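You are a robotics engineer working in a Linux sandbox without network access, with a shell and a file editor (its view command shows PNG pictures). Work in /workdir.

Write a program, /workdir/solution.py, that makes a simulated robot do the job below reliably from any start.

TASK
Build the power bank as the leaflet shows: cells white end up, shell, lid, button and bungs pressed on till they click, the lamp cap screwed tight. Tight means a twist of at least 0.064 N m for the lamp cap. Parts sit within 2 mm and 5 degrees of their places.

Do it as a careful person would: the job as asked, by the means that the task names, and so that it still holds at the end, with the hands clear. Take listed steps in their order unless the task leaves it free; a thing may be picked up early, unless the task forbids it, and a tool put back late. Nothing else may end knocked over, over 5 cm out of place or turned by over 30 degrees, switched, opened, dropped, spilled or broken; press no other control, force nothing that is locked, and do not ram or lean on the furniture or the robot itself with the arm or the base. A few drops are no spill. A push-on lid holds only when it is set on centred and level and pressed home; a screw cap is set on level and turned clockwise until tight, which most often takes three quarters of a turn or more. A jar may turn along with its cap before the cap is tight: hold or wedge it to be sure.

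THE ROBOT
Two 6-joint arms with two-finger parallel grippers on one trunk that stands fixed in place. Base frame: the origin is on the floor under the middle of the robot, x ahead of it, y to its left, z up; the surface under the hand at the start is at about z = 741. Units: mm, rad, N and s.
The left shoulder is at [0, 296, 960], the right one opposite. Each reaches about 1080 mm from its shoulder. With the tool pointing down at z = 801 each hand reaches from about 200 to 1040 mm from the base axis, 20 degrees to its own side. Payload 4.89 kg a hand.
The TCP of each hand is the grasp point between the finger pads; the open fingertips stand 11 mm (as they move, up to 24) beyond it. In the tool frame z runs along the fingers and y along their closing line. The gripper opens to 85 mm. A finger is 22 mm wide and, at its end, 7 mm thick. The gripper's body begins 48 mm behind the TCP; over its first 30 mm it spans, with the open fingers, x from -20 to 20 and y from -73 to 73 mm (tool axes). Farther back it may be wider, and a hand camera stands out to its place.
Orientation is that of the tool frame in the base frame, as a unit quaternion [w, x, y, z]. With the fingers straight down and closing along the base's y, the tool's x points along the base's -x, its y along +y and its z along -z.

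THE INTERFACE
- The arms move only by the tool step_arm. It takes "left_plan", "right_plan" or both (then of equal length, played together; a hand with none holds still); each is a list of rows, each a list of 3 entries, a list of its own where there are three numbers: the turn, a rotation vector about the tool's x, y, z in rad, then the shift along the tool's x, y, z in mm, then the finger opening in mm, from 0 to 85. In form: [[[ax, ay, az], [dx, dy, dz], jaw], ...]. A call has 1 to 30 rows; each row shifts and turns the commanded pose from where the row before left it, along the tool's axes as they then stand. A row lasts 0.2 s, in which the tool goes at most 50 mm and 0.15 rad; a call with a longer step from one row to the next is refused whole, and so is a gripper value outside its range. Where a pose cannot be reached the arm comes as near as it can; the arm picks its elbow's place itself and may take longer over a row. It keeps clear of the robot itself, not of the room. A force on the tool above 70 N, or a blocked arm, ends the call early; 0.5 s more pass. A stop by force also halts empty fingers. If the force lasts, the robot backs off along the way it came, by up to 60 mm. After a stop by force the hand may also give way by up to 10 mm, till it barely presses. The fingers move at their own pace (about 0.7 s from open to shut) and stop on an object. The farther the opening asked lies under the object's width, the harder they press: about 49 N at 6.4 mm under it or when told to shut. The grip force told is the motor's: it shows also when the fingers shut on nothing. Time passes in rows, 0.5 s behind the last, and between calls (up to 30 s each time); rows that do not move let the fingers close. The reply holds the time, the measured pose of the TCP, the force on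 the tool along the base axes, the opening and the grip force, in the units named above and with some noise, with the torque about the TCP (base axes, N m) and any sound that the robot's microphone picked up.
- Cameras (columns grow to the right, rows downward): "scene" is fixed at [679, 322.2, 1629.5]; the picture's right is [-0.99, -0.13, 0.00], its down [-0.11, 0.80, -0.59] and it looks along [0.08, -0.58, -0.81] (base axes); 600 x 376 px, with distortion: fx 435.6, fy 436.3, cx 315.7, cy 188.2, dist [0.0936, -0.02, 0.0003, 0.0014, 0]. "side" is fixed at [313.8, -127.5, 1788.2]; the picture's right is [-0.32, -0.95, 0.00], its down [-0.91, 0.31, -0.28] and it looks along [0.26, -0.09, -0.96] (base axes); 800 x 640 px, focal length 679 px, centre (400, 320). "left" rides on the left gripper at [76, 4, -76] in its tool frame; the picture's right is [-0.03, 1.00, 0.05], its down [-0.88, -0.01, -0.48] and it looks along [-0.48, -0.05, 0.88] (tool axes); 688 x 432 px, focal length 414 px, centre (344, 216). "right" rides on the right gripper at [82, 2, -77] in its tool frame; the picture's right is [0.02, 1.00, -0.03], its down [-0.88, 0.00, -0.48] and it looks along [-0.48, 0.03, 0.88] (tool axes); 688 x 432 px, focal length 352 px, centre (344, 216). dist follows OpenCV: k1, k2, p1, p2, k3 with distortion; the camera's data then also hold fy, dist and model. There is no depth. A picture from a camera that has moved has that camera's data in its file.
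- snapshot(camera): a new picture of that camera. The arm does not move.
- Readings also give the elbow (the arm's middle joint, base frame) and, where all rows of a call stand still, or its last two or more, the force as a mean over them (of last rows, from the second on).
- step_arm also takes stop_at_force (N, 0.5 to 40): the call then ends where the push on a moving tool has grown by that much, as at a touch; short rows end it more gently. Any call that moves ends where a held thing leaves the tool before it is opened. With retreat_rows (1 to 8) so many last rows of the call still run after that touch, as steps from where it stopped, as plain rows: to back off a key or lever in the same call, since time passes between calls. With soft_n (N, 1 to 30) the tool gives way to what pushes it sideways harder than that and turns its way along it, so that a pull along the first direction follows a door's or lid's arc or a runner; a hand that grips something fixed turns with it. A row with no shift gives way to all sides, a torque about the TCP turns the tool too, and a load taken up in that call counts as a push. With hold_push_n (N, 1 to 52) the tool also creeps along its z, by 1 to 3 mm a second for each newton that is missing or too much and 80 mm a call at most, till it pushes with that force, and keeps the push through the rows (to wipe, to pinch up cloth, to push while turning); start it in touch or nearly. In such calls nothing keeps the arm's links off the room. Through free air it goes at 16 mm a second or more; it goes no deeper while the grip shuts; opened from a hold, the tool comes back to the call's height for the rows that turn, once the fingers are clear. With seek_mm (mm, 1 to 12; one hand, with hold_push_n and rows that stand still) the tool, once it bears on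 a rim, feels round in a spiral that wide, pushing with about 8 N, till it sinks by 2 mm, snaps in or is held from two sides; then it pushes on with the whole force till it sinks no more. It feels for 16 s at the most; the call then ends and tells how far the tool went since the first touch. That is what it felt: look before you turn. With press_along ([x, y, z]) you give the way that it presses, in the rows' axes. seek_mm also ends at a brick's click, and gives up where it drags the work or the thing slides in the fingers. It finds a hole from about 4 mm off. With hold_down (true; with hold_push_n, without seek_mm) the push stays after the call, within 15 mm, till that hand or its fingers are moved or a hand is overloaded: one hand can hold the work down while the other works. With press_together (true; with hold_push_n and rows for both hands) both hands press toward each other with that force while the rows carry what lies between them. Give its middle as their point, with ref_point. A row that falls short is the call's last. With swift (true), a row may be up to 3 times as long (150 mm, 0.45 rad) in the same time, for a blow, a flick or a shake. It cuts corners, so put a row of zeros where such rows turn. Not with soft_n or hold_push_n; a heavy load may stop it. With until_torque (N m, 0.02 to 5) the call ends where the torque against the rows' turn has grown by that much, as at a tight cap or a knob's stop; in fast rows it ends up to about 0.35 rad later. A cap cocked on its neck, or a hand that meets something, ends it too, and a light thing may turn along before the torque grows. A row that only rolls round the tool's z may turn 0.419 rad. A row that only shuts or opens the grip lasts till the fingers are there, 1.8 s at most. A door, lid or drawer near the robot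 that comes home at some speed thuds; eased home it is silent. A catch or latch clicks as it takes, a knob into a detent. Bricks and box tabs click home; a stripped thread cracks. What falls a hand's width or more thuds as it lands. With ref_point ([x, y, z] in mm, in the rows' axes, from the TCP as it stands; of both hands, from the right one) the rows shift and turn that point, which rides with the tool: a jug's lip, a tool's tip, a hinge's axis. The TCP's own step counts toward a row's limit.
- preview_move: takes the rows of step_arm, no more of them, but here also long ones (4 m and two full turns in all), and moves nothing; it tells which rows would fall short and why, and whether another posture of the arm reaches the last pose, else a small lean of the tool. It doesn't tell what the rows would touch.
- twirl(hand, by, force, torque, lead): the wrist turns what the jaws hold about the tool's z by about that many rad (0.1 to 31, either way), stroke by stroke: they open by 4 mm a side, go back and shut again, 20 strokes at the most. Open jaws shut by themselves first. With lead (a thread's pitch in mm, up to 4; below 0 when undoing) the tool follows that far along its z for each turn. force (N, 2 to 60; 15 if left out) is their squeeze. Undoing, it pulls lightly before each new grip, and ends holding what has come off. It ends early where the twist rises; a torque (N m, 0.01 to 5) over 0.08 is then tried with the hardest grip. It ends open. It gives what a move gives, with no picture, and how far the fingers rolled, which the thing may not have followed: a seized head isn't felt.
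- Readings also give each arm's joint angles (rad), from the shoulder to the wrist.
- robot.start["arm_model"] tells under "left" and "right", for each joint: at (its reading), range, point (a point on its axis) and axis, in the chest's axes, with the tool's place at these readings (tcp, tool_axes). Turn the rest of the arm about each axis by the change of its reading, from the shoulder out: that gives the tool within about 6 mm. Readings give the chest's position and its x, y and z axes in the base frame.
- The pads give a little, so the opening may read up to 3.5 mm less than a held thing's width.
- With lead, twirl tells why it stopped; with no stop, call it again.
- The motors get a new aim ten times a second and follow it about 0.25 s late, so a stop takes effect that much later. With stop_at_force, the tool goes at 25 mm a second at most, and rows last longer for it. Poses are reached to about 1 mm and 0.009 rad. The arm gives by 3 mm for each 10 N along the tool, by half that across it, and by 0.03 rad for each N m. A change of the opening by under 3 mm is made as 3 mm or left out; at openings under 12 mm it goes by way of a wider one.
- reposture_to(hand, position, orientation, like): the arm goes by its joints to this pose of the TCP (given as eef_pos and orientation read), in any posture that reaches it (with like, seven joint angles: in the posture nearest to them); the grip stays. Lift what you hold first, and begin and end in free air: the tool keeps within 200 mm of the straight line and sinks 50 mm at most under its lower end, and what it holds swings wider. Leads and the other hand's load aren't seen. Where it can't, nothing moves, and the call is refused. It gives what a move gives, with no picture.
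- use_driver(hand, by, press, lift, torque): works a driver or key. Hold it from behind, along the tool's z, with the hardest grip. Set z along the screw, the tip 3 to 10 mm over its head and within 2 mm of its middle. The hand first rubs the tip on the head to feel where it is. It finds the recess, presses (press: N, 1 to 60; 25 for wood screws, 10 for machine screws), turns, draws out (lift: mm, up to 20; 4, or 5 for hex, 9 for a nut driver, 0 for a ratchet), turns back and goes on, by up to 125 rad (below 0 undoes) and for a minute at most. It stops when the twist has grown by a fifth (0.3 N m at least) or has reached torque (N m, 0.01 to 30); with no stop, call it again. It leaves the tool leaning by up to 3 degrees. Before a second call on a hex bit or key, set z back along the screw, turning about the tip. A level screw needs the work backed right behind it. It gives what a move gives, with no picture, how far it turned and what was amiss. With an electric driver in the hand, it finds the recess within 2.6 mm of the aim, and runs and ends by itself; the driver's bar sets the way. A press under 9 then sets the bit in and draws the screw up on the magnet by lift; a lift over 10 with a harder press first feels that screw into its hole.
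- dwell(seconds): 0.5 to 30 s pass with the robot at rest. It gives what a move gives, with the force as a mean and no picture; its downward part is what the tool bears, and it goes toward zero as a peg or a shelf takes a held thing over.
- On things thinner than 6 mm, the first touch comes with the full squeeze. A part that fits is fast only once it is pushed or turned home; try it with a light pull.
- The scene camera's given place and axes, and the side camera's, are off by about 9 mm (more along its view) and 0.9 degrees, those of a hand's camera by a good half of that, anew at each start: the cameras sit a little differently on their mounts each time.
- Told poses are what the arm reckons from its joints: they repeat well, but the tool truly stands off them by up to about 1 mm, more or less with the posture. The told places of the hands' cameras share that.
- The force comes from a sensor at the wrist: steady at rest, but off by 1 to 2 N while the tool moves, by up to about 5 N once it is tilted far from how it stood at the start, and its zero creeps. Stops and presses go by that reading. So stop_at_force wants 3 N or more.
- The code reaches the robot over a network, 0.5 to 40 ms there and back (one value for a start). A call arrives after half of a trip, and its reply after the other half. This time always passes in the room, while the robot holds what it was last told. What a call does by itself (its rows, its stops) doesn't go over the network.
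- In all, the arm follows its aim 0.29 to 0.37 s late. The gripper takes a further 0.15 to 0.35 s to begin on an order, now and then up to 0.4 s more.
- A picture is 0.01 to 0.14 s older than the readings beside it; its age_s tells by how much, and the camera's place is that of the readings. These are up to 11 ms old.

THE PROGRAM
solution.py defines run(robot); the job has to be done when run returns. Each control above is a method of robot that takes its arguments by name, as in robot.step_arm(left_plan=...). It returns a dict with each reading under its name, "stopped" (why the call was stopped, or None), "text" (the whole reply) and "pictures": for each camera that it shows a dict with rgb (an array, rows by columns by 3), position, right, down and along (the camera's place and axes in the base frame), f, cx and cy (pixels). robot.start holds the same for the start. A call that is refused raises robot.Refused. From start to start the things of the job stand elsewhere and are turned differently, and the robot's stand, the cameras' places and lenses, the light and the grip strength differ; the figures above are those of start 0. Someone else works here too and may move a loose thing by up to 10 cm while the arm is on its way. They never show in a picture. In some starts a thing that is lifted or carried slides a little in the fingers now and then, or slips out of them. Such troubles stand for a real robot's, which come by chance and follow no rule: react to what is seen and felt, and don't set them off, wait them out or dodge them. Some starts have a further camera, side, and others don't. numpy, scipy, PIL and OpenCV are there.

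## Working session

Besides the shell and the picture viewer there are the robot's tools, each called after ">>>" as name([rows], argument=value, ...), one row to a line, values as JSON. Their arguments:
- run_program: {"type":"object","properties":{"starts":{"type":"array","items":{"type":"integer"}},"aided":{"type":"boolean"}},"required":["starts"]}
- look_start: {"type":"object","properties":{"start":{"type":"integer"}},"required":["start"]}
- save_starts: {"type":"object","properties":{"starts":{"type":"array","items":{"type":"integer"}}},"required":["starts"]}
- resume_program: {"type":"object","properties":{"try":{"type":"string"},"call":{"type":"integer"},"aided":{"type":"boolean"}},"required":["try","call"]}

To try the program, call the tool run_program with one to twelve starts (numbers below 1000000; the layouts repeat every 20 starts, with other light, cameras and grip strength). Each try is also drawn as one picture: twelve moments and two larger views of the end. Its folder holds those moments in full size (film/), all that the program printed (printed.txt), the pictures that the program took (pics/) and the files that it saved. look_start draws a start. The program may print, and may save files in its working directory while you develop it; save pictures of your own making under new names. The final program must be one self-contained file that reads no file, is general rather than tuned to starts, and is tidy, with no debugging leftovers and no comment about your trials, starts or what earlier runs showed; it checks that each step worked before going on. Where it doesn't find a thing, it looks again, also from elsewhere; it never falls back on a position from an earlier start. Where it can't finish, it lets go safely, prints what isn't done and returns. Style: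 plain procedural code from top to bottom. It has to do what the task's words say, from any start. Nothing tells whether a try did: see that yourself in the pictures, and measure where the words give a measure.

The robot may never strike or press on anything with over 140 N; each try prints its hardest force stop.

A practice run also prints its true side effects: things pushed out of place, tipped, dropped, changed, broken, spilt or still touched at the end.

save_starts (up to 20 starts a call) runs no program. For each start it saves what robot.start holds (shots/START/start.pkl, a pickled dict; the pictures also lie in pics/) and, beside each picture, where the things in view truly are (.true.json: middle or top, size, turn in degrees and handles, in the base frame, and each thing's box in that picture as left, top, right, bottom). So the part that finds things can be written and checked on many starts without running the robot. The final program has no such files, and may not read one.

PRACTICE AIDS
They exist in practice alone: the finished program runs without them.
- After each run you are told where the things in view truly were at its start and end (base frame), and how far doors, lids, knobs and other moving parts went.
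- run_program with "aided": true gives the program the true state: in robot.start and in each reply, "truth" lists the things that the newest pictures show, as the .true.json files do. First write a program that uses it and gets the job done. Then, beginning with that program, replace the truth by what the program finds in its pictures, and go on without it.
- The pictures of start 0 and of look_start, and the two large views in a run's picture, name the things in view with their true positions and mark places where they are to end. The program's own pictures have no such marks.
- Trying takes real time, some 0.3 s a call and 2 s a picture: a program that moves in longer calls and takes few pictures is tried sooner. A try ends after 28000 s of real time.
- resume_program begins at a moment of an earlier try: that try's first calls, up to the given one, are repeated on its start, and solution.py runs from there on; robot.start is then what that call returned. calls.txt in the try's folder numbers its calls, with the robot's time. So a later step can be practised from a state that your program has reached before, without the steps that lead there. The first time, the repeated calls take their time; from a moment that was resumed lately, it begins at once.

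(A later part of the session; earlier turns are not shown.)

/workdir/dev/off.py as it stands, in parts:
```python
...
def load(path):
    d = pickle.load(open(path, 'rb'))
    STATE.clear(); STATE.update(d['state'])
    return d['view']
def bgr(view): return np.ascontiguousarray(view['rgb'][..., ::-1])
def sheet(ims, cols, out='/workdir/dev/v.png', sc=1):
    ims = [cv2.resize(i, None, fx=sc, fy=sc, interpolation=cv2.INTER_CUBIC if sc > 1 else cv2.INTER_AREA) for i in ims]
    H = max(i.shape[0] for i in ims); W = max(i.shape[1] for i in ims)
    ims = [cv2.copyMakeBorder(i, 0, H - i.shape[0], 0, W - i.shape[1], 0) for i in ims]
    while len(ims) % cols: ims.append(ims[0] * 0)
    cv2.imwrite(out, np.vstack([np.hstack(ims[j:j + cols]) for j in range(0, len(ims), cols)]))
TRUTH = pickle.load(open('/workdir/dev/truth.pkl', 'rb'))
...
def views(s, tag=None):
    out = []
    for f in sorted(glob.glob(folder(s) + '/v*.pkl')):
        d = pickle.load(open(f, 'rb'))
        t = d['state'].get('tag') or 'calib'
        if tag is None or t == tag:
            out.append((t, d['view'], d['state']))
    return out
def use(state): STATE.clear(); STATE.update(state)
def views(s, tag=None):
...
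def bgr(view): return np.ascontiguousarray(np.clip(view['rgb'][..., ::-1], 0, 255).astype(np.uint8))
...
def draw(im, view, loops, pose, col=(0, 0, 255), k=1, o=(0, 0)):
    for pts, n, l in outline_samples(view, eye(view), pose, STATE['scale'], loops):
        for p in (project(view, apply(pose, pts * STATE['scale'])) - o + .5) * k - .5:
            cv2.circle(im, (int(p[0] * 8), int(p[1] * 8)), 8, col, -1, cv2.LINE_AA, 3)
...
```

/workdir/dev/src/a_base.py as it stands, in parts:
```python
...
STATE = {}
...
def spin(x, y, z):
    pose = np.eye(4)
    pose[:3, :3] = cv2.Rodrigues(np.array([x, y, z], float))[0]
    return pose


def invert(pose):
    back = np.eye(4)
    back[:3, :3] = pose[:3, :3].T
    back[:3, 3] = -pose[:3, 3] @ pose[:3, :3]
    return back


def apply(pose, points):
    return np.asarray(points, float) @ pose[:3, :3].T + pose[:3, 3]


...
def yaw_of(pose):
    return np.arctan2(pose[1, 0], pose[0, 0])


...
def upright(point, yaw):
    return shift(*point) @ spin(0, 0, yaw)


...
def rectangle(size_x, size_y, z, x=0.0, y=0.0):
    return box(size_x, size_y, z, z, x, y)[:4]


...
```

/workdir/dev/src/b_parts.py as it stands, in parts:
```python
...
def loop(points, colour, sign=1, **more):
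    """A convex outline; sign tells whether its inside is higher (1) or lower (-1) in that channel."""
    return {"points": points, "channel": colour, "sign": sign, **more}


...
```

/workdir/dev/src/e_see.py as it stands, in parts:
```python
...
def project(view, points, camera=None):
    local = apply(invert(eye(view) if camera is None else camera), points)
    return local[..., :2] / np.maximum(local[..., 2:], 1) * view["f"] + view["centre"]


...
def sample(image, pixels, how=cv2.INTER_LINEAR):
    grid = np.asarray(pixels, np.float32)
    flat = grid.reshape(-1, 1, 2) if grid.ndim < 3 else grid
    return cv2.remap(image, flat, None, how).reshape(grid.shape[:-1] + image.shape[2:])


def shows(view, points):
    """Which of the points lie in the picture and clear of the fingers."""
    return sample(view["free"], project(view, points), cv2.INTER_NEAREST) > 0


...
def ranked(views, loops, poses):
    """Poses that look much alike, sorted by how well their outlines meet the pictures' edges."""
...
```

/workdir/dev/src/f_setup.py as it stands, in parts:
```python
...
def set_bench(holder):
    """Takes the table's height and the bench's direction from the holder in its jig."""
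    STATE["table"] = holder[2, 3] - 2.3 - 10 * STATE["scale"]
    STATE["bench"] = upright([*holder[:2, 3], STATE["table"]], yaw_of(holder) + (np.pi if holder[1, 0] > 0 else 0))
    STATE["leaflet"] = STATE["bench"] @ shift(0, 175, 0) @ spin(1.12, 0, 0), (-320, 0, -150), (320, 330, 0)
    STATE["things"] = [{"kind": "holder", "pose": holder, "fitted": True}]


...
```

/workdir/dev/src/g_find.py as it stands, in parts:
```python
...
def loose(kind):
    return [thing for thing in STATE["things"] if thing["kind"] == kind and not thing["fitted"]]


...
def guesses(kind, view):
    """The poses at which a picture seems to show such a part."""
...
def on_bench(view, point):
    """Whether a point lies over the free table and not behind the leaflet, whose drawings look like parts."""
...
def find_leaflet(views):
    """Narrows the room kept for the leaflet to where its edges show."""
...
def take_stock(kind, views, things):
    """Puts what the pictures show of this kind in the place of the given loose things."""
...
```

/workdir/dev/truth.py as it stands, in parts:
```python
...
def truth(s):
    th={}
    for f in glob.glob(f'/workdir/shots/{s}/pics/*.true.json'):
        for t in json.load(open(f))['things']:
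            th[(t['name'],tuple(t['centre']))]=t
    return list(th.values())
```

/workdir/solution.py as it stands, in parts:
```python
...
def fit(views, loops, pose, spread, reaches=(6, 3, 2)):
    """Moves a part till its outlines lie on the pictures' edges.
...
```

```bash
cd /workdir/dev; cat src/f_setup.py src/g_find.py
```

```text
# ---------------------------------------------------------------- getting to know the bench

def heading_to(hand, point):
    out = point - STATE[hand]["base"]
    return np.arctan2(out[1], out[0])


def look_at(hand, target, yaw, tilt, distance, aside=0.0):
    """A picture of the target from that far and as near that side as reach and room allow, or None."""
    arm = STATE[hand]
    options = [(turn, lean) for turn in np.arange(-5, 6) * 0.25 for lean in np.arange(9) * 0.12]
    for turn, lean in sorted(options, key=lambda option: np.hypot(0.4 * option[0], option[1])):
        pose = spin(0, 0, yaw + turn) @ spin(0, tilt - lean, 0) @ DOWN
        pose[:3, 3] = target - apply(pose @ arm["mount"] @ arm["error"], [aside, -0.08 * distance, distance])
        pose = raised(pose, 85.0)
        if room_gap(hand, pose, 85.0) > 12:
            travel(hand, pose, 85)
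            return snap(hand)
    return None


def holder_in(view, z):
    """The holder's pose and scale as they seem on a level, or None."""
    grey = channel(view, "grey")
    deck = np.array([[x, y, HOLDER_TOP] for x in (47, 60) for y in (-12, 0, 12)]
                    + [[x, 0, HOLDER_TOP] for x in (-42, -17, 8)])
    found = []
    for pose, size, count in grids(spots(view, z, 6, 1), (0.84, 1.16))[:12]:
        for place in (pose, pose @ spin(0, 0, np.pi)):
            place = place @ shift(-CELLS_X * size, 0, 0)
            points = apply(place, deck * size)
            shade = sample(grey, project(view, points)).mean() / np.median(grey)
            if shade < 0.6 and shows(view, points).all():
                found.append((shade - 0.15 * count, place, size))
    return min(found, key=lambda item: item[0])[1:] if found else None


def set_bench(holder):
    """Takes the table's height and the bench's direction from the holder in its jig."""
    STATE["table"] = holder[2, 3] - 2.3 - 10 * STATE["scale"]
    STATE["bench"] = upright([*holder[:2, 3], STATE["table"]], yaw_of(holder) + (np.pi if holder[1, 0] > 0 else 0))
    STATE["leaflet"] = STATE["bench"] @ shift(0, 175, 0) @ spin(1.12, 0, 0), (-320, 0, -150), (320, 330, 0)
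    STATE["things"] = [{"kind": "holder", "pose": holder, "fitted": True}]


def calibrate(hand, thing):
    """Finds the error of the hand's camera from pictures of a thing from several sides.

    Returns the thing's pose as this arm reckons it and the kit's scale.
    """
    take_turn(hand)
    arm, kind, pose = STATE[hand], thing["kind"], thing["pose"]
    marks = np.array([[x + CELLS_X, y, 0] for x, y in CELL_GRID]) if kind == "holder" else middle_of(kind, STANDING)[None]
    middle = apply(pose, marks.mean(0))
    views, pixels = [], []
    for yaw, tilt, distance, aside in ((1.45, 0.5, 225, 0), (1.2, 0.0, 225, 0), (0, 0.1, 330, -110), (0, 0.1, 230, 70),
                                       (-1.2, 0.0, 225, 0), (-1.45, 0.5, 225, 0)):
        view = look_at(hand, middle, heading_to(hand, middle) + yaw, tilt, distance, aside)
        if view and kind == "holder":
            found = holder_in(view, pose[2, 3])
            seen = [apply(found[0], marks * found[1])] if found else []
        else:
            seen = [apply(other, marks) for other, _ in (detect(kind, [view]) if view else [])]
        seen = [points for points in seen if length(points.mean(0) - middle) < 19]
        if seen:
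            views.append(view)
            pixels.append(project(view, seen[0]))
    if len(views) < 4:
        raise Trouble(f"the {hand} camera saw the {kind} too seldom")
    growth = 0.1 if kind == "holder" else 0.0
    spread = np.array([20, 20, 20, 0.1, growth, 5, 5, 5, 0.01, 0.01, 0.01])

    def unpack(x):
        x = x * spread
        return (upright(middle + x[:3], x[3]) @ shift(*-middle) @ pose, STATE["scale"] + x[4],
                arm["error"] @ shift(*x[5:8]) @ spin(*x[8:]))

    def misses(x):
        place, size, error = unpack(x)
        points = apply(place, marks * (size if growth else 1))
        return np.concatenate([(project(view, points, view["told"] @ error) - seen).ravel()
                               for view, seen in zip(views, pixels)] + [2 * x])

    scale = STATE["scale"]
    pose, STATE["scale"], arm["error"] = unpack(least_squares(misses, np.zeros(11), loss="soft_l1").x)
    pose, share, size, off = fit(views, PARTS[kind]["loops"], pose, upright(middle, 0),
                                 [5, 5, 5, 0, 0, 0.05, growth / 2, 5, 5, 5, 0.02, 0.02, 0.02], (5, 3, 2, 1.5))
    arm["error"], STATE["scale"] = arm["error"] @ off, scale
    if share < 0.6:
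        raise Trouble(f"the {hand} camera's pictures of the {kind} do not agree")
    arm["calibrated"] = True
    return pose, size


def find_holder():
    """Finds the holder, and with it the kit's scale, the bench and the right camera's error."""
    for x, y, yaw in ((740, -170, 0), (660, -280, 0), (760, -20, 0.3), (560, -150, 0), (850, -250, 0)):
        view = look_at("right", np.array([x, y, STATE["table"]]), yaw, 0.2, 470)
        found = view and holder_in(view, STATE["table"] + 12)
        if found:
            set_bench(found[0])
            try:
                pose, STATE["scale"] = calibrate("right", STATE["things"][0])
                return set_bench(pose)
            except Trouble as trouble:
                print(trouble)
    raise Trouble("the cell holder was not found")


# ---------------------------------------------------------------- finding the parts

def hull_of(kind, pose=STANDING):
    return apply(pose, PARTS[kind]["hull"] * STATE["scale"])


def middle_of(kind, pose):
    corners = hull_of(kind)
    return apply(pose, (corners.min(0) + corners.max(0)) / 2)


def resting(kind, rest, point, yaw, lift=0.0):
    """The pose of a part that lies in this way with its middle over a point of the table."""
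    foot = min(0.0, hull_of(kind, rest)[:, 2].min())
    x, y, _ = middle_of(kind, rest)
    return upright([*point[:2], STATE["table"] + lift - foot], yaw) @ shift(-x, -y, 0) @ rest


def loose(kind):
    return [thing for thing in STATE["things"] if thing["kind"] == kind and not thing["fitted"]]


def fitted(kind):
    return [thing for thing in STATE["things"] if thing["kind"] == kind and thing["fitted"]]


def forget(thing):
    STATE["things"] = [other for other in STATE["things"] if other is not thing]


def things_gap(balls, things):
    """The least distance from the balls to these things."""
    least = 99.0
    for thing in things:
        local = apply(invert(thing["pose"]), balls[:, :3])
        if (length(local) - balls[:, 3]).min() < 125 + least:
            solids = np.array(PARTS[thing["kind"]]["solids"])[:, None] * STATE["scale"]
            outside = np.abs(local - solids[..., :3]) - solids[..., 3:6]
            beside = outside[..., :2] + solids[..., 6:]
            beside = length(np.maximum(beside, 0)) + np.minimum(beside.max(-1), 0) - solids[..., 6]
            both = np.stack([beside, outside[..., 2]], -1)
            least = min(least, (length(np.maximum(both, 0)) + np.minimum(both.max(-1), 0) - balls[:, 3]).min())
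    return least


def blob_guesses(kind, view):
    """Poses whose silhouettes cover a patch of the part's colour."""
    part = PARTS[kind]
    mask = cv2.morphologyEx(painted(view, part["colour"]).astype(np.uint8), cv2.MORPH_OPEN, np.ones((2, 2)))
    for contour in cv2.findContours(mask, cv2.RETR_EXTERNAL, cv2.CHAIN_APPROX_SIMPLE)[0]:
        blob = cv2.convexHull(contour).astype(np.float32) - 0.5
        area, (centre, _, _) = cv2.contourArea(blob), cv2.minAreaRect(blob)
        for rest in part["rests"] if area > 25 else []:
            start = on_level(view, centre, middle_of(kind, resting(kind, rest, (0, 0), 0))[2])

            def misfit(x):
                outline = silhouette(view, hull_of(kind, resting(kind, rest, start[:2] + x[:2], x[2] / 30)))
                common = cv2.intersectConvexConvex(blob, outline)[0]
                return 1 - common / (area + cv2.contourArea(outline) - common)

            first = min((np.array([0, 0, 30 * yaw]) for yaw in np.arange(0, np.pi, 0.2)), key=misfit)
            if misfit(first) < 0.62:
                best = minimize(misfit, first, method="Nelder-Mead",
                                options={"initial_simplex": first + 3 * np.eye(4, 3), "xatol": .3, "fatol": .01})
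                if best.fun < 0.45:
                    for turn in BOTH_WAYS if kind == "lid" else (0,):
                        yield resting(kind, rest, start[:2] + best.x[:2], best.x[2] / 30 + turn)


def guesses(kind, view):
    """The poses at which a picture seems to show such a part."""
    table, scale = STATE["table"], STATE["scale"]
    if "colour" in PARTS[kind]:
        yield from blob_guesses(kind, view)
    if kind == "cell":
        for point in spots(view, table + 2 + 64 * scale, 7 * scale, 1):
            pose = resting(kind, STANDING, point, 0, 2)
            if painted(view, "purple")[paint(view, hull_of(kind, pose)) > 0].mean() > 0.1:
                yield pose
    if kind == "board":
        for divider in (thing["pose"] for thing in loose("divider")):
            for side in (-1, 1):
                facing = yaw_of(divider) + (np.pi if side < 0 else 0)
                yield ranked([view], PARTS[kind]["loops"], [
                    resting(kind, STANDING, apply(divider, [side * x * scale, y, 0]), facing + yaw, 4)
                    for x in range(34, 52) for y in range(-6, 7) for yaw in (-0.1, 0, 0.1)])[0]
    if kind == "cap":
        for point in spots(view, table + 11 * scale, 13.5 * scale, 1)[:40]:
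            yield resting(kind, STANDING, point, 0)
    if kind == "spacer":
        for pose, _, _ in grids(spots(view, table + 5 + 10 * scale, 5.4 * scale, -1), (0.93 * scale, 1.07 * scale))[:12:4]:
            yield resting(kind, STANDING, pose[:3, 3], yaw_of(pose), 5)


def refined(kind, views, pose, reaches=(6, 3, 2)):
    """A resting part's pose fitted to the pictures, and the share of its outline that they bear out."""
    standing = tilt_of(pose) < 0.5
    lean = 0.02 if standing and kind in ("divider", "board") else 0
    lift = 4.0 if kind in ("spacer", "plate") else 2.0 if standing and kind == "cell" else 0.3
    turn = 0 if standing and PARTS[kind]["turns"] is ALL_ROUND else 0.15
    axes = upright(middle_of(kind, pose), yaw_of(pose))
    return fit(views, PARTS[kind]["loops"], pose, axes, [6, 6, lift, 0, lean, turn], reaches)[:2]


def detect(kind, views):
    """All that looks like this part, as (pose, share), the likeliest first."""
    found = []
    for view in views:
        for pose in guesses(kind, view):
            middle = middle_of(kind, pose)
            if on_bench(view, middle) and not any(length(middle - middle_of(kind, other)) < 9 and share > 0.75
                                            for other, share in found):
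                pose, share = refined(kind, [view], pose)
                if share > 0.5:
                    found.append(refined(kind, [v for v in views if v is view or shows(v, hull_of(kind, pose)).mean() > .6],
                                         pose, (5, 3, 2)))
    best = []
    for pose, share in sorted(found, key=lambda item: -item[1]):
        if share > 0.4 and all(length(middle_of(kind, pose) - middle_of(kind, other)) > 15 for other, _ in best):
            best.append((pose, share))
    return best


def on_bench(view, point):
    """Whether a point lies over the free table and not behind the leaflet, whose drawings look like parts."""
    x, y, _ = apply(invert(STATE["bench"]), point)
    leaflet, low, high = STATE["leaflet"]
    source, end = apply(invert(leaflet), [eye(view)[:3, 3], point])
    crossing = source + (end - source) * source[2] / (source[2] - end[2])
    drawn = end[2] < 0 < source[2] and low[0] < crossing[0] < high[0] and low[1] < crossing[1] < high[1]
    return not drawn and -600 < x < WALL_X and FRONT_Y < y < WALL_Y and (abs(x) > 70 * STATE["scale"] or abs(y) > 30)


def find_leaflet(views):
    """Narrows the room kept for the leaflet to where its edges show."""
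    bench, edges = STATE["bench"], [loop(rectangle(420, 297, 0, 0, 148.5) / STATE["scale"], "grey")]
    pose = ranked(views, edges, [bench @ upright([x, y, 0], yaw) @ spin(1.03, 0, 0) for y in range(160, 240, 3)
                                 for x in range(-150, 151, 4) for yaw in (-0.04, -0.02, 0, 0.02, 0.04)])[0]
    pose, share, _, _ = fit(views, edges, pose, upright(pose[:3, 3], yaw_of(pose)), [5, 5, 0, 0.03, 0, 0.03, 0.02])
    if share > 0.35:
        STATE["leaflet"] = pose, (-213, -3, -150), (213, 300, 1)


def take_stock(kind, views, things):
    """Puts what the pictures show of this kind in the place of the given loose things."""
    for thing in things:
        forget(thing)
    for pose, share in detect(kind, views):
        middle = np.array([[*middle_of(kind, pose)[:2], STATE["table"] + z, 0] for z in (3, 8, 12, 30)])
        wanted = PARTS[kind]["count"] - len(fitted(kind)) - len(loose(kind))
        if things_gap(middle, STATE["things"]) > 1.5 and (wanted > 0 or wanted > -2 and share > 0.7):
            STATE["things"].append({"kind": kind, "pose": pose, "share": share, "fitted": False})


def survey(hand, places, turn=0.0):
    """Looks the table over and lists the loose parts anew."""
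    take_turn(hand)
    bench = STATE["bench"]
    views = [look_at(hand, apply(bench, [x, y, 0]), yaw_of(bench) + np.pi / 2 + turn, 0.25, 440) for x, y in places]
    views = [view for view in views if view]
    find_leaflet(views)
    STATE["things"] = [thing for thing in STATE["things"] if thing["fitted"]]
    for kind in PARTS:
        if len(fitted(kind)) < PARTS[kind]["count"]:
            take_stock(kind, views, [])
```

>>> look_start(start=21)

```text
time_s: 0.0
left_eef_pos: [560.6, 11.1, 1079.7]
left_orientation: [0.0, -0.001, 1.0, 0.0]
left_force: [0.0, 0.0, 0.0]
left_moment: [0.0, 0.0, 0.0]
left_opening: 85.1
left_grasp_force: 0.1
left_joint angles: [0.476, 0.342, 0.0, 1.328, 1.67, 1.571, 0.476]
left_elbow: [183.1, 348.9, 1360.0]
right_eef_pos: [476.2, -439.0, 1080.5]
right_orientation: [0.0, 0.0, 1.0, 0.0]
right_force: [0.0, 0.0, 0.0]
right_moment: [0.0, 0.0, 0.0]
right_opening: 85.1
right_grasp_force: 0.0
right_joint angles: [-0.374, -0.223, 0.0, 1.927, 1.703, 1.571, -0.374]
right_elbow: [-25.0, -379.1, 1374.0]
chest position: [-0.1, 0.1, 960.1]
chest axes: [[1.0, 0.0002, 0.0], [-0.0002, 1.0, 0.0], [0.0, 0.0, 1.0]]
pictures: runs/012_start21/pics/000_scene.png, runs/012_start21/pics/000_right.png, runs/012_start21/pics/000_left.png, runs/012_start21/pics/000_side.png
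```

```bash
cd /workdir; ls runs | head -60; ls start0 start0/pics; cat dev/t_survey.py; cat dev/d1.py; python3 - <<'E'
import pickle
T=pickle.load(open('/workdir/dev/truth.pkl','rb'))
for t in T[1]: print(t)
E
```

```text
002_start1
003_start0
004_start1
005_start1
007_start0
007_start1
007_start2
007_start3
007_start4
007_start5
007_start6
007_start7
007_start8
007_start9
008_start1
009_start22
009_start23
009_start24
010_start20
010_start21
010_start25
010_start26
010_start27
010_start28
010_start29
010_start30
010_start31
011_start32
011_start33
011_start34
011_start35
011_start36
011_start37
011_start38
011_start39
012_start21
start0:
pics

start0/pics:
000_left.json
000_left.png
000_right.json
000_right.png
000_scene.json
000_scene.png
000_side.json
000_side.png
def run(robot):
    STATE.update(robot=robot, reply=robot.start, table=741.0, scale=1.0)
    for hand in ("left", "right"):
        STATE[hand] = read_arm(robot.start, hand)
    park("left"); park("right")
    find_holder()
    calibrate("right")
    STATE["table"] = STATE["right"]["holder"][2, 3] - 12.2
    set_bench(STATE["right"]["holder"])
    B = STATE["bench"]
    for hand, places in (("right", ((-60, -150), (230, -150), (230, 110), (-60, 110))), ("left", ((-330, 110), (-330, -150)))):
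        if hand == "left":
            calibrate("left")
        for x, y in places:
            pose = drawn_back(hand, look_pose(hand, apply(B, [x, y, 0]), yaw_of(B) + np.pi / 2, 0.25, 440))
            travel(hand, pose, 85)
            snap(hand)
exec(open('off.py').read())
kinds=sys.argv[1].split(',') if len(sys.argv)>1 and sys.argv[1]!='all' else ['cell','divider','board','spacer','plate','shell','lid','cap','button','bung']
starts=[int(a) for a in sys.argv[2:]] or range(20,40)
T={}
for s in starts:
    V=views(s,'survey'); use(V[-1][2]); STATE['scale']=V[0][2]['scale']
    STATE['table']=STATE['right']['holder'][2,3]-12.3-10*(STATE['scale']-1); set_bench(STATE['right']['holder'])
    vs=[v for t,v,st in V if v['hand']=='right' or s not in (20,38,39)]
    STATE['things']=[]
    lp,ls=find_leaflet(vs); lp=invert(STATE['bench'])@lp
    line=f'{s}:'+(' leaf %s %.2f %.2f %.2f'%(lp[:2,3].round(),yaw_of(lp),tilt_of(lp),ls) if 'lid' in kinds else '')
    for k in kinds:
        t0=time.time(); F=detect(k,vs); T[k]=T.get(k,0)+time.time()-t0
        tr=[t for t in TRUTH[s-20] if NAMES[t['name']]==k]
        STATE['things']+=[dict(kind=k,pose=p,fitted=False) for p,sh in F[:1]]
        good=[];bad=[];hit=set()
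        for p,sh in F:
            d=[length(middle_of(k,p)[:2]-t['centre'][:2]) for t in tr]
            if d and min(d)<6: good.append((sh,min(d))); hit.add(np.argmin(d))
            else: bad.append((sh,apply(invert(STATE['bench']),middle_of(k,p))))
        miss=[apply(invert(STATE['bench']),t['centre'])[:2].round() for i,t in enumerate(tr) if i not in hit]
        line+=f' |{k[:3]} '+('%.2f/%.1f'%(min(g[0] for g in good),max(g[1] for g in good)) if good else '')+''.join(' MISS%s'%m for m in miss)+''.join(' x%.2f(%d,%d)'%(b[0],b[1][0],b[1][1]) for b in bad[:4 if k=='bung' else 2])
    print(line)
print({k:round(v/len(starts),1) for k,v in T.items()})
{'name': 'purple cell', 'centre': [625.0, 54.0, 781.0], 'size': [20.0, 20.0, 70.0], 'yaw': -103.0, 'tilt': 0, 'foot_top_z': [746.0, 816.0], 'box': [345, 153, 371, 203]}
{'name': 'purple cell', 'centre': [854.0, -33.0, 781.0], 'size': [20.0, 20.0, 70.0], 'yaw': -28.0, 'tilt': 0, 'foot_top_z': [746.0, 816.0], 'box': [248, 324, 280, 381]}
{'name': 'purple cell', 'centre': [734.0, -17.0, 785.0], 'size': [20.0, 20.0, 70.0], 'yaw': -18.0, 'tilt': 0, 'foot_top_z': [750.0, 820.0], 'box': [261, 249, 294, 299]}
{'name': 'purple cell', 'centre': [778.0, -27.0, 785.0], 'size': [20.0, 20.0, 70.0], 'yaw': -121.0, 'tilt': 0, 'foot_top_z': [750.0, 820.0], 'box': [251, 288, 284, 332]}
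{'name': 'purple cell', 'centre': [724.0, -59.0, 785.0], 'size': [20.0, 20.0, 70.0], 'yaw': 6.0, 'tilt': 0, 'foot_top_z': [750.0, 820.0], 'box': [216, 236, 254, 286]}
{'name': 'purple cell', 'centre': [768.0, -69.0, 785.0], 'size': [20.0, 20.0, 70.0], 'yaw': -63.0, 'tilt': 0, 'foot_top_z': [750.0, 820.0], 'box': [209, 272, 246, 320]}
{'name': 'purple cell', 'centre': [638.0, -154.0, 781.0], 'size': [20.0, 20.0, 70.0], 'yaw': -92.0, 'tilt': 0, 'foot_top_z': [746.0, 816.0], 'box': [102, 144, 162, 190]}
{'name': 'purple cell', 'centre': [710.0, -167.0, 781.0], 'size': [20.0, 20.0, 70.0], 'yaw': 79.0, 'tilt': 0, 'foot_top_z': [746.0, 816.0], 'box': [103, 207, 159, 258]}
{'name': 'fibre divider', 'centre': [892.0, -131.0, 784.0], 'size': [2.0, 45.0, 67.0], 'yaw': -106.0, 'tilt': 2, 'foot_top_z': [750.0, 817.0], 'box': [170, 339, 196, 401]}
{'name': 'charging board', 'centre': [879.0, -176.0, 790.0], 'size': [9.0, 45.0, 79.0], 'yaw': -106.0, 'tilt': 2, 'foot_top_z': [750.0, 829.0]}
{'name': 'cell spacer', 'centre': [942.0, -21.0, 754.0], 'size': [108.0, 53.0, 17.0], 'yaw': 114.0, 'tilt': 0, 'foot_top_z': [746.0, 763.0], 'box': [235, 359, 326, 406]}
{'name': 'contact plate', 'centre': [842.0, -283.0, 762.0], 'size': [100.0, 43.0, 11.0], 'yaw': -98.0, 'tilt': 0, 'foot_top_z': [756.0, 767.0], 'box': [26, 280, 107, 320]}
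{'name': 'case shell', 'centre': [834.0, -431.0, 775.0], 'size': [153.0, 60.0, 87.0], 'yaw': -88.0, 'tilt': 90, 'foot_top_z': [746.0, 805.0], 'box': [0, 258, 27, 335]}
{'name': 'case lid', 'centre': [747.0, -608.0, 755.0], 'size': [153.0, 60.0, 18.0], 'yaw': 67.0, 'tilt': 0, 'foot_top_z': [746.0, 764.0]}
{'name': 'lamp cap', 'centre': [648.0, -389.0, 754.0], 'size': [30.0, 30.0, 16.0], 'yaw': 43.0, 'tilt': 0, 'foot_top_z': [746.0, 762.0]}
{'name': 'button cap', 'centre': [503.0, -506.0, 751.0], 'size': [16.0, 16.0, 11.0], 'yaw': -89.0, 'tilt': 0, 'foot_top_z': [746.0, 757.0]}
```

View /workdir/runs/012_start21/pics/000_side.png

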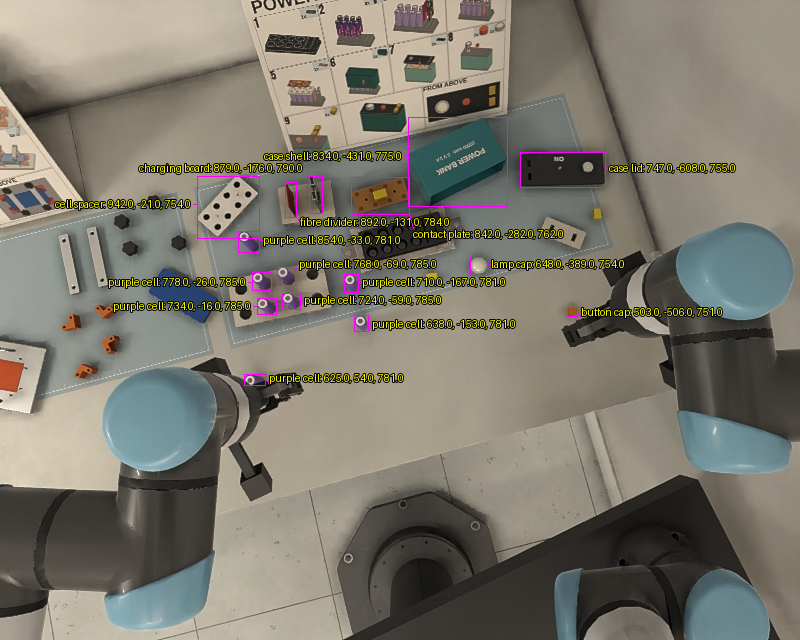

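View /workdir/runs/012_start21/pics/000_scene.png

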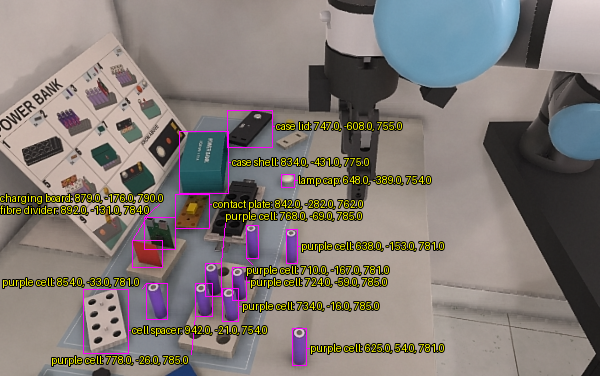

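```bash
cd /workdir; ls runs/010_start21 | head -50; ls runs/010_start21/pics | head -40; cat dev/t_gather.py; nproc; free -g
```

```text
calls.txt
film
film.png
pics
printed.txt
solution.py
v001.pkl
v002.pkl
v003.pkl
v004.pkl
v005.pkl
v006.pkl
v007.pkl
v008.pkl
v009.pkl
v010.pkl
v011.pkl
v012.pkl
v013.pkl
v014.pkl
v015.pkl
v016.pkl
v017.pkl
v018.pkl
v019.pkl
v020.pkl
v021.pkl
v022.pkl
v023.pkl
v024.pkl
000_left.json
000_left.png
000_right.json
000_right.png
000_scene.json
000_scene.png
000_side.json
000_side.png
005_right.json
005_right.png
008_right.json
008_right.png
010_right.json
010_right.png
013_right.json
013_right.png
015_right.json
015_right.png
018_right.json
018_right.png
020_right.json
020_right.png
023_right.json
023_right.png
025_right.json
025_right.png
028_right.json
028_right.png
030_right.json
030_right.png
033_right.json
033_right.png
035_right.json
035_right.png
038_right.json
038_right.png
040_right.json
040_right.png
043_right.json
043_right.png
def run(robot):
    STATE.update(robot=robot, reply=robot.start, table=741.0, scale=1.0)
    for hand in ("left", "right"):
        STATE[hand] = read_arm(robot.start, hand)
    park("left"); park("right")
    find_holder()
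    calibrate("right")
    STATE["table"] = STATE["right"]["holder"][2, 3] - 12.2
    set_bench(STATE["right"]["holder"])
    B = STATE["bench"]
    for hand, places in (("right", ((-60, -150), (230, -150), (230, 110), (-60, 110))), ("left", ((-330, 110), (-330, -150)))):
        if hand == "left":
            calibrate("left")
        STATE["tag"] = "survey"
        for x, y in places:
            pose = drawn_back(hand, look_pose(hand, apply(B, [x, y, 0]), yaw_of(B) + np.pi / 2, 0.25, 440))
            travel(hand, pose, 85)
            snap(hand)
        cells = 0
        for t in list(_TRUTH.values()):
            c = np.array(t["centre"])
            if (apply(invert(B), c)[0] < -150) != (hand == "left"):
                continue
            if "cell" in t["name"] and "spacer" not in t["name"]:
                cells += 1
                if cells > 1:
                    continue
            top = np.array([c[0], c[1], max(t["foot_top_z"][1] + 60, STATE["table"] + 125)])
            pose = drawn_back(hand, upright(top, heading_to(hand, top)) @ DOWN)
            if pose is not None:
                STATE["tag"] = t["name"]
                try:
                    travel(hand, pose, 85)
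                    snap(hand)
                except Trouble as e:
                    print(t["name"], e)
        STATE["tag"] = ""
2
               total        used        free      shared  buff/cache   available
Mem:               3           0           3           0           0           3
Swap:              0           0           0
```

```bash
cd /workdir/dev; python3 - <<'E'
import pickle, collections
T=pickle.load(open('truth.pkl','rb'))
c=collections.Counter((t['name'],t['tilt']) for L in T.values() for t in L); print(sorted(c.items()))
E
cat > mk_things.py <<'E'
# offline: STATE with things for each of the 20 layouts -> things.pkl
exec(open('off.py').read())
out={}
for s in range(20,40):
    V=views(s,'survey'); use(V[-1][2]); STATE['scale']=V[0][2]['scale']
    set_bench(STATE['right']['holder'])
    vs=[v for t,v,st in V if v['hand']=='right' or s not in (20,38,39)]
    find_leaflet(vs)
    for k in PARTS:
        if k!='holder': take_stock(k,vs,[])
    print(s, ' '.join(f"{k[:3]}{len(loose(k))}" for k in PARTS if len(loose(k))!=PARTS[k]['count'] and k!='holder'), 'holder',STATE['bench'][:2,3].round(), 'yaw %.2f'%yaw_of(STATE['bench']), 'hyaw %.2f'%yaw_of(invert(STATE['bench'])@STATE['right']['holder']))
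    out[s]=dict(STATE)
pickle.dump(out,open('things.pkl','wb'))
E
time python3 mk_things.py
```

```text
[(('button cap', 0), 20), (('case lid', 0), 20), (('case shell', 0), 4), (('case shell', 90), 16), (('cell spacer', 0), 20), (('charging board', 2), 19), (('charging board', 3), 1), (('contact plate', 0), 19), (('contact plate', 1), 1), (('fibre divider', 2), 20), (('lamp cap', 0), 20), (('purple cell', 0), 160)]
20  holder [ 708. -290.] yaw -1.74 hyaw 0.00
21  holder [ 753. -286.] yaw -1.74 hyaw -0.00
22  holder [ 739. -100.] yaw -1.40 hyaw -0.00
23  holder [ 759. -174.] yaw -1.54 hyaw 0.00
24  holder [ 684. -177.] yaw -1.61 hyaw 0.00
25  holder [757. -11.] yaw -1.33 hyaw -0.00
26  holder [ 719. -320.] yaw -1.78 hyaw 0.00
27 but0 holder [ 599. -382.] yaw -1.70 hyaw -0.00
28  holder [ 758. -153.] yaw -1.56 hyaw 0.00
29  holder [ 633. -237.] yaw -1.65 hyaw -0.00
30  holder [ 719. -226.] yaw -1.66 hyaw -0.00
31 she0 holder [809. -59.] yaw -1.44 hyaw -0.00
32  holder [709. -12.] yaw -1.37 hyaw 0.00
33 she0 holder [779.  -3.] yaw -1.34 hyaw 0.00
34  holder [ 667. -277.] yaw -1.78 hyaw -0.00
35 she0 holder [759. -20.] yaw -1.36 hyaw 0.00
36 bun4 holder [766. -64.] yaw -1.42 hyaw 0.00
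37  holder [ 637. -257.] yaw -1.74 hyaw -0.00
38  holder [ 729. -269.] yaw -1.76 hyaw 0.00
39  holder [ 689. -331.] yaw -1.80 hyaw 0.00
real	1m49.986s
user	1m50.455s
sys	0m0.907s
```

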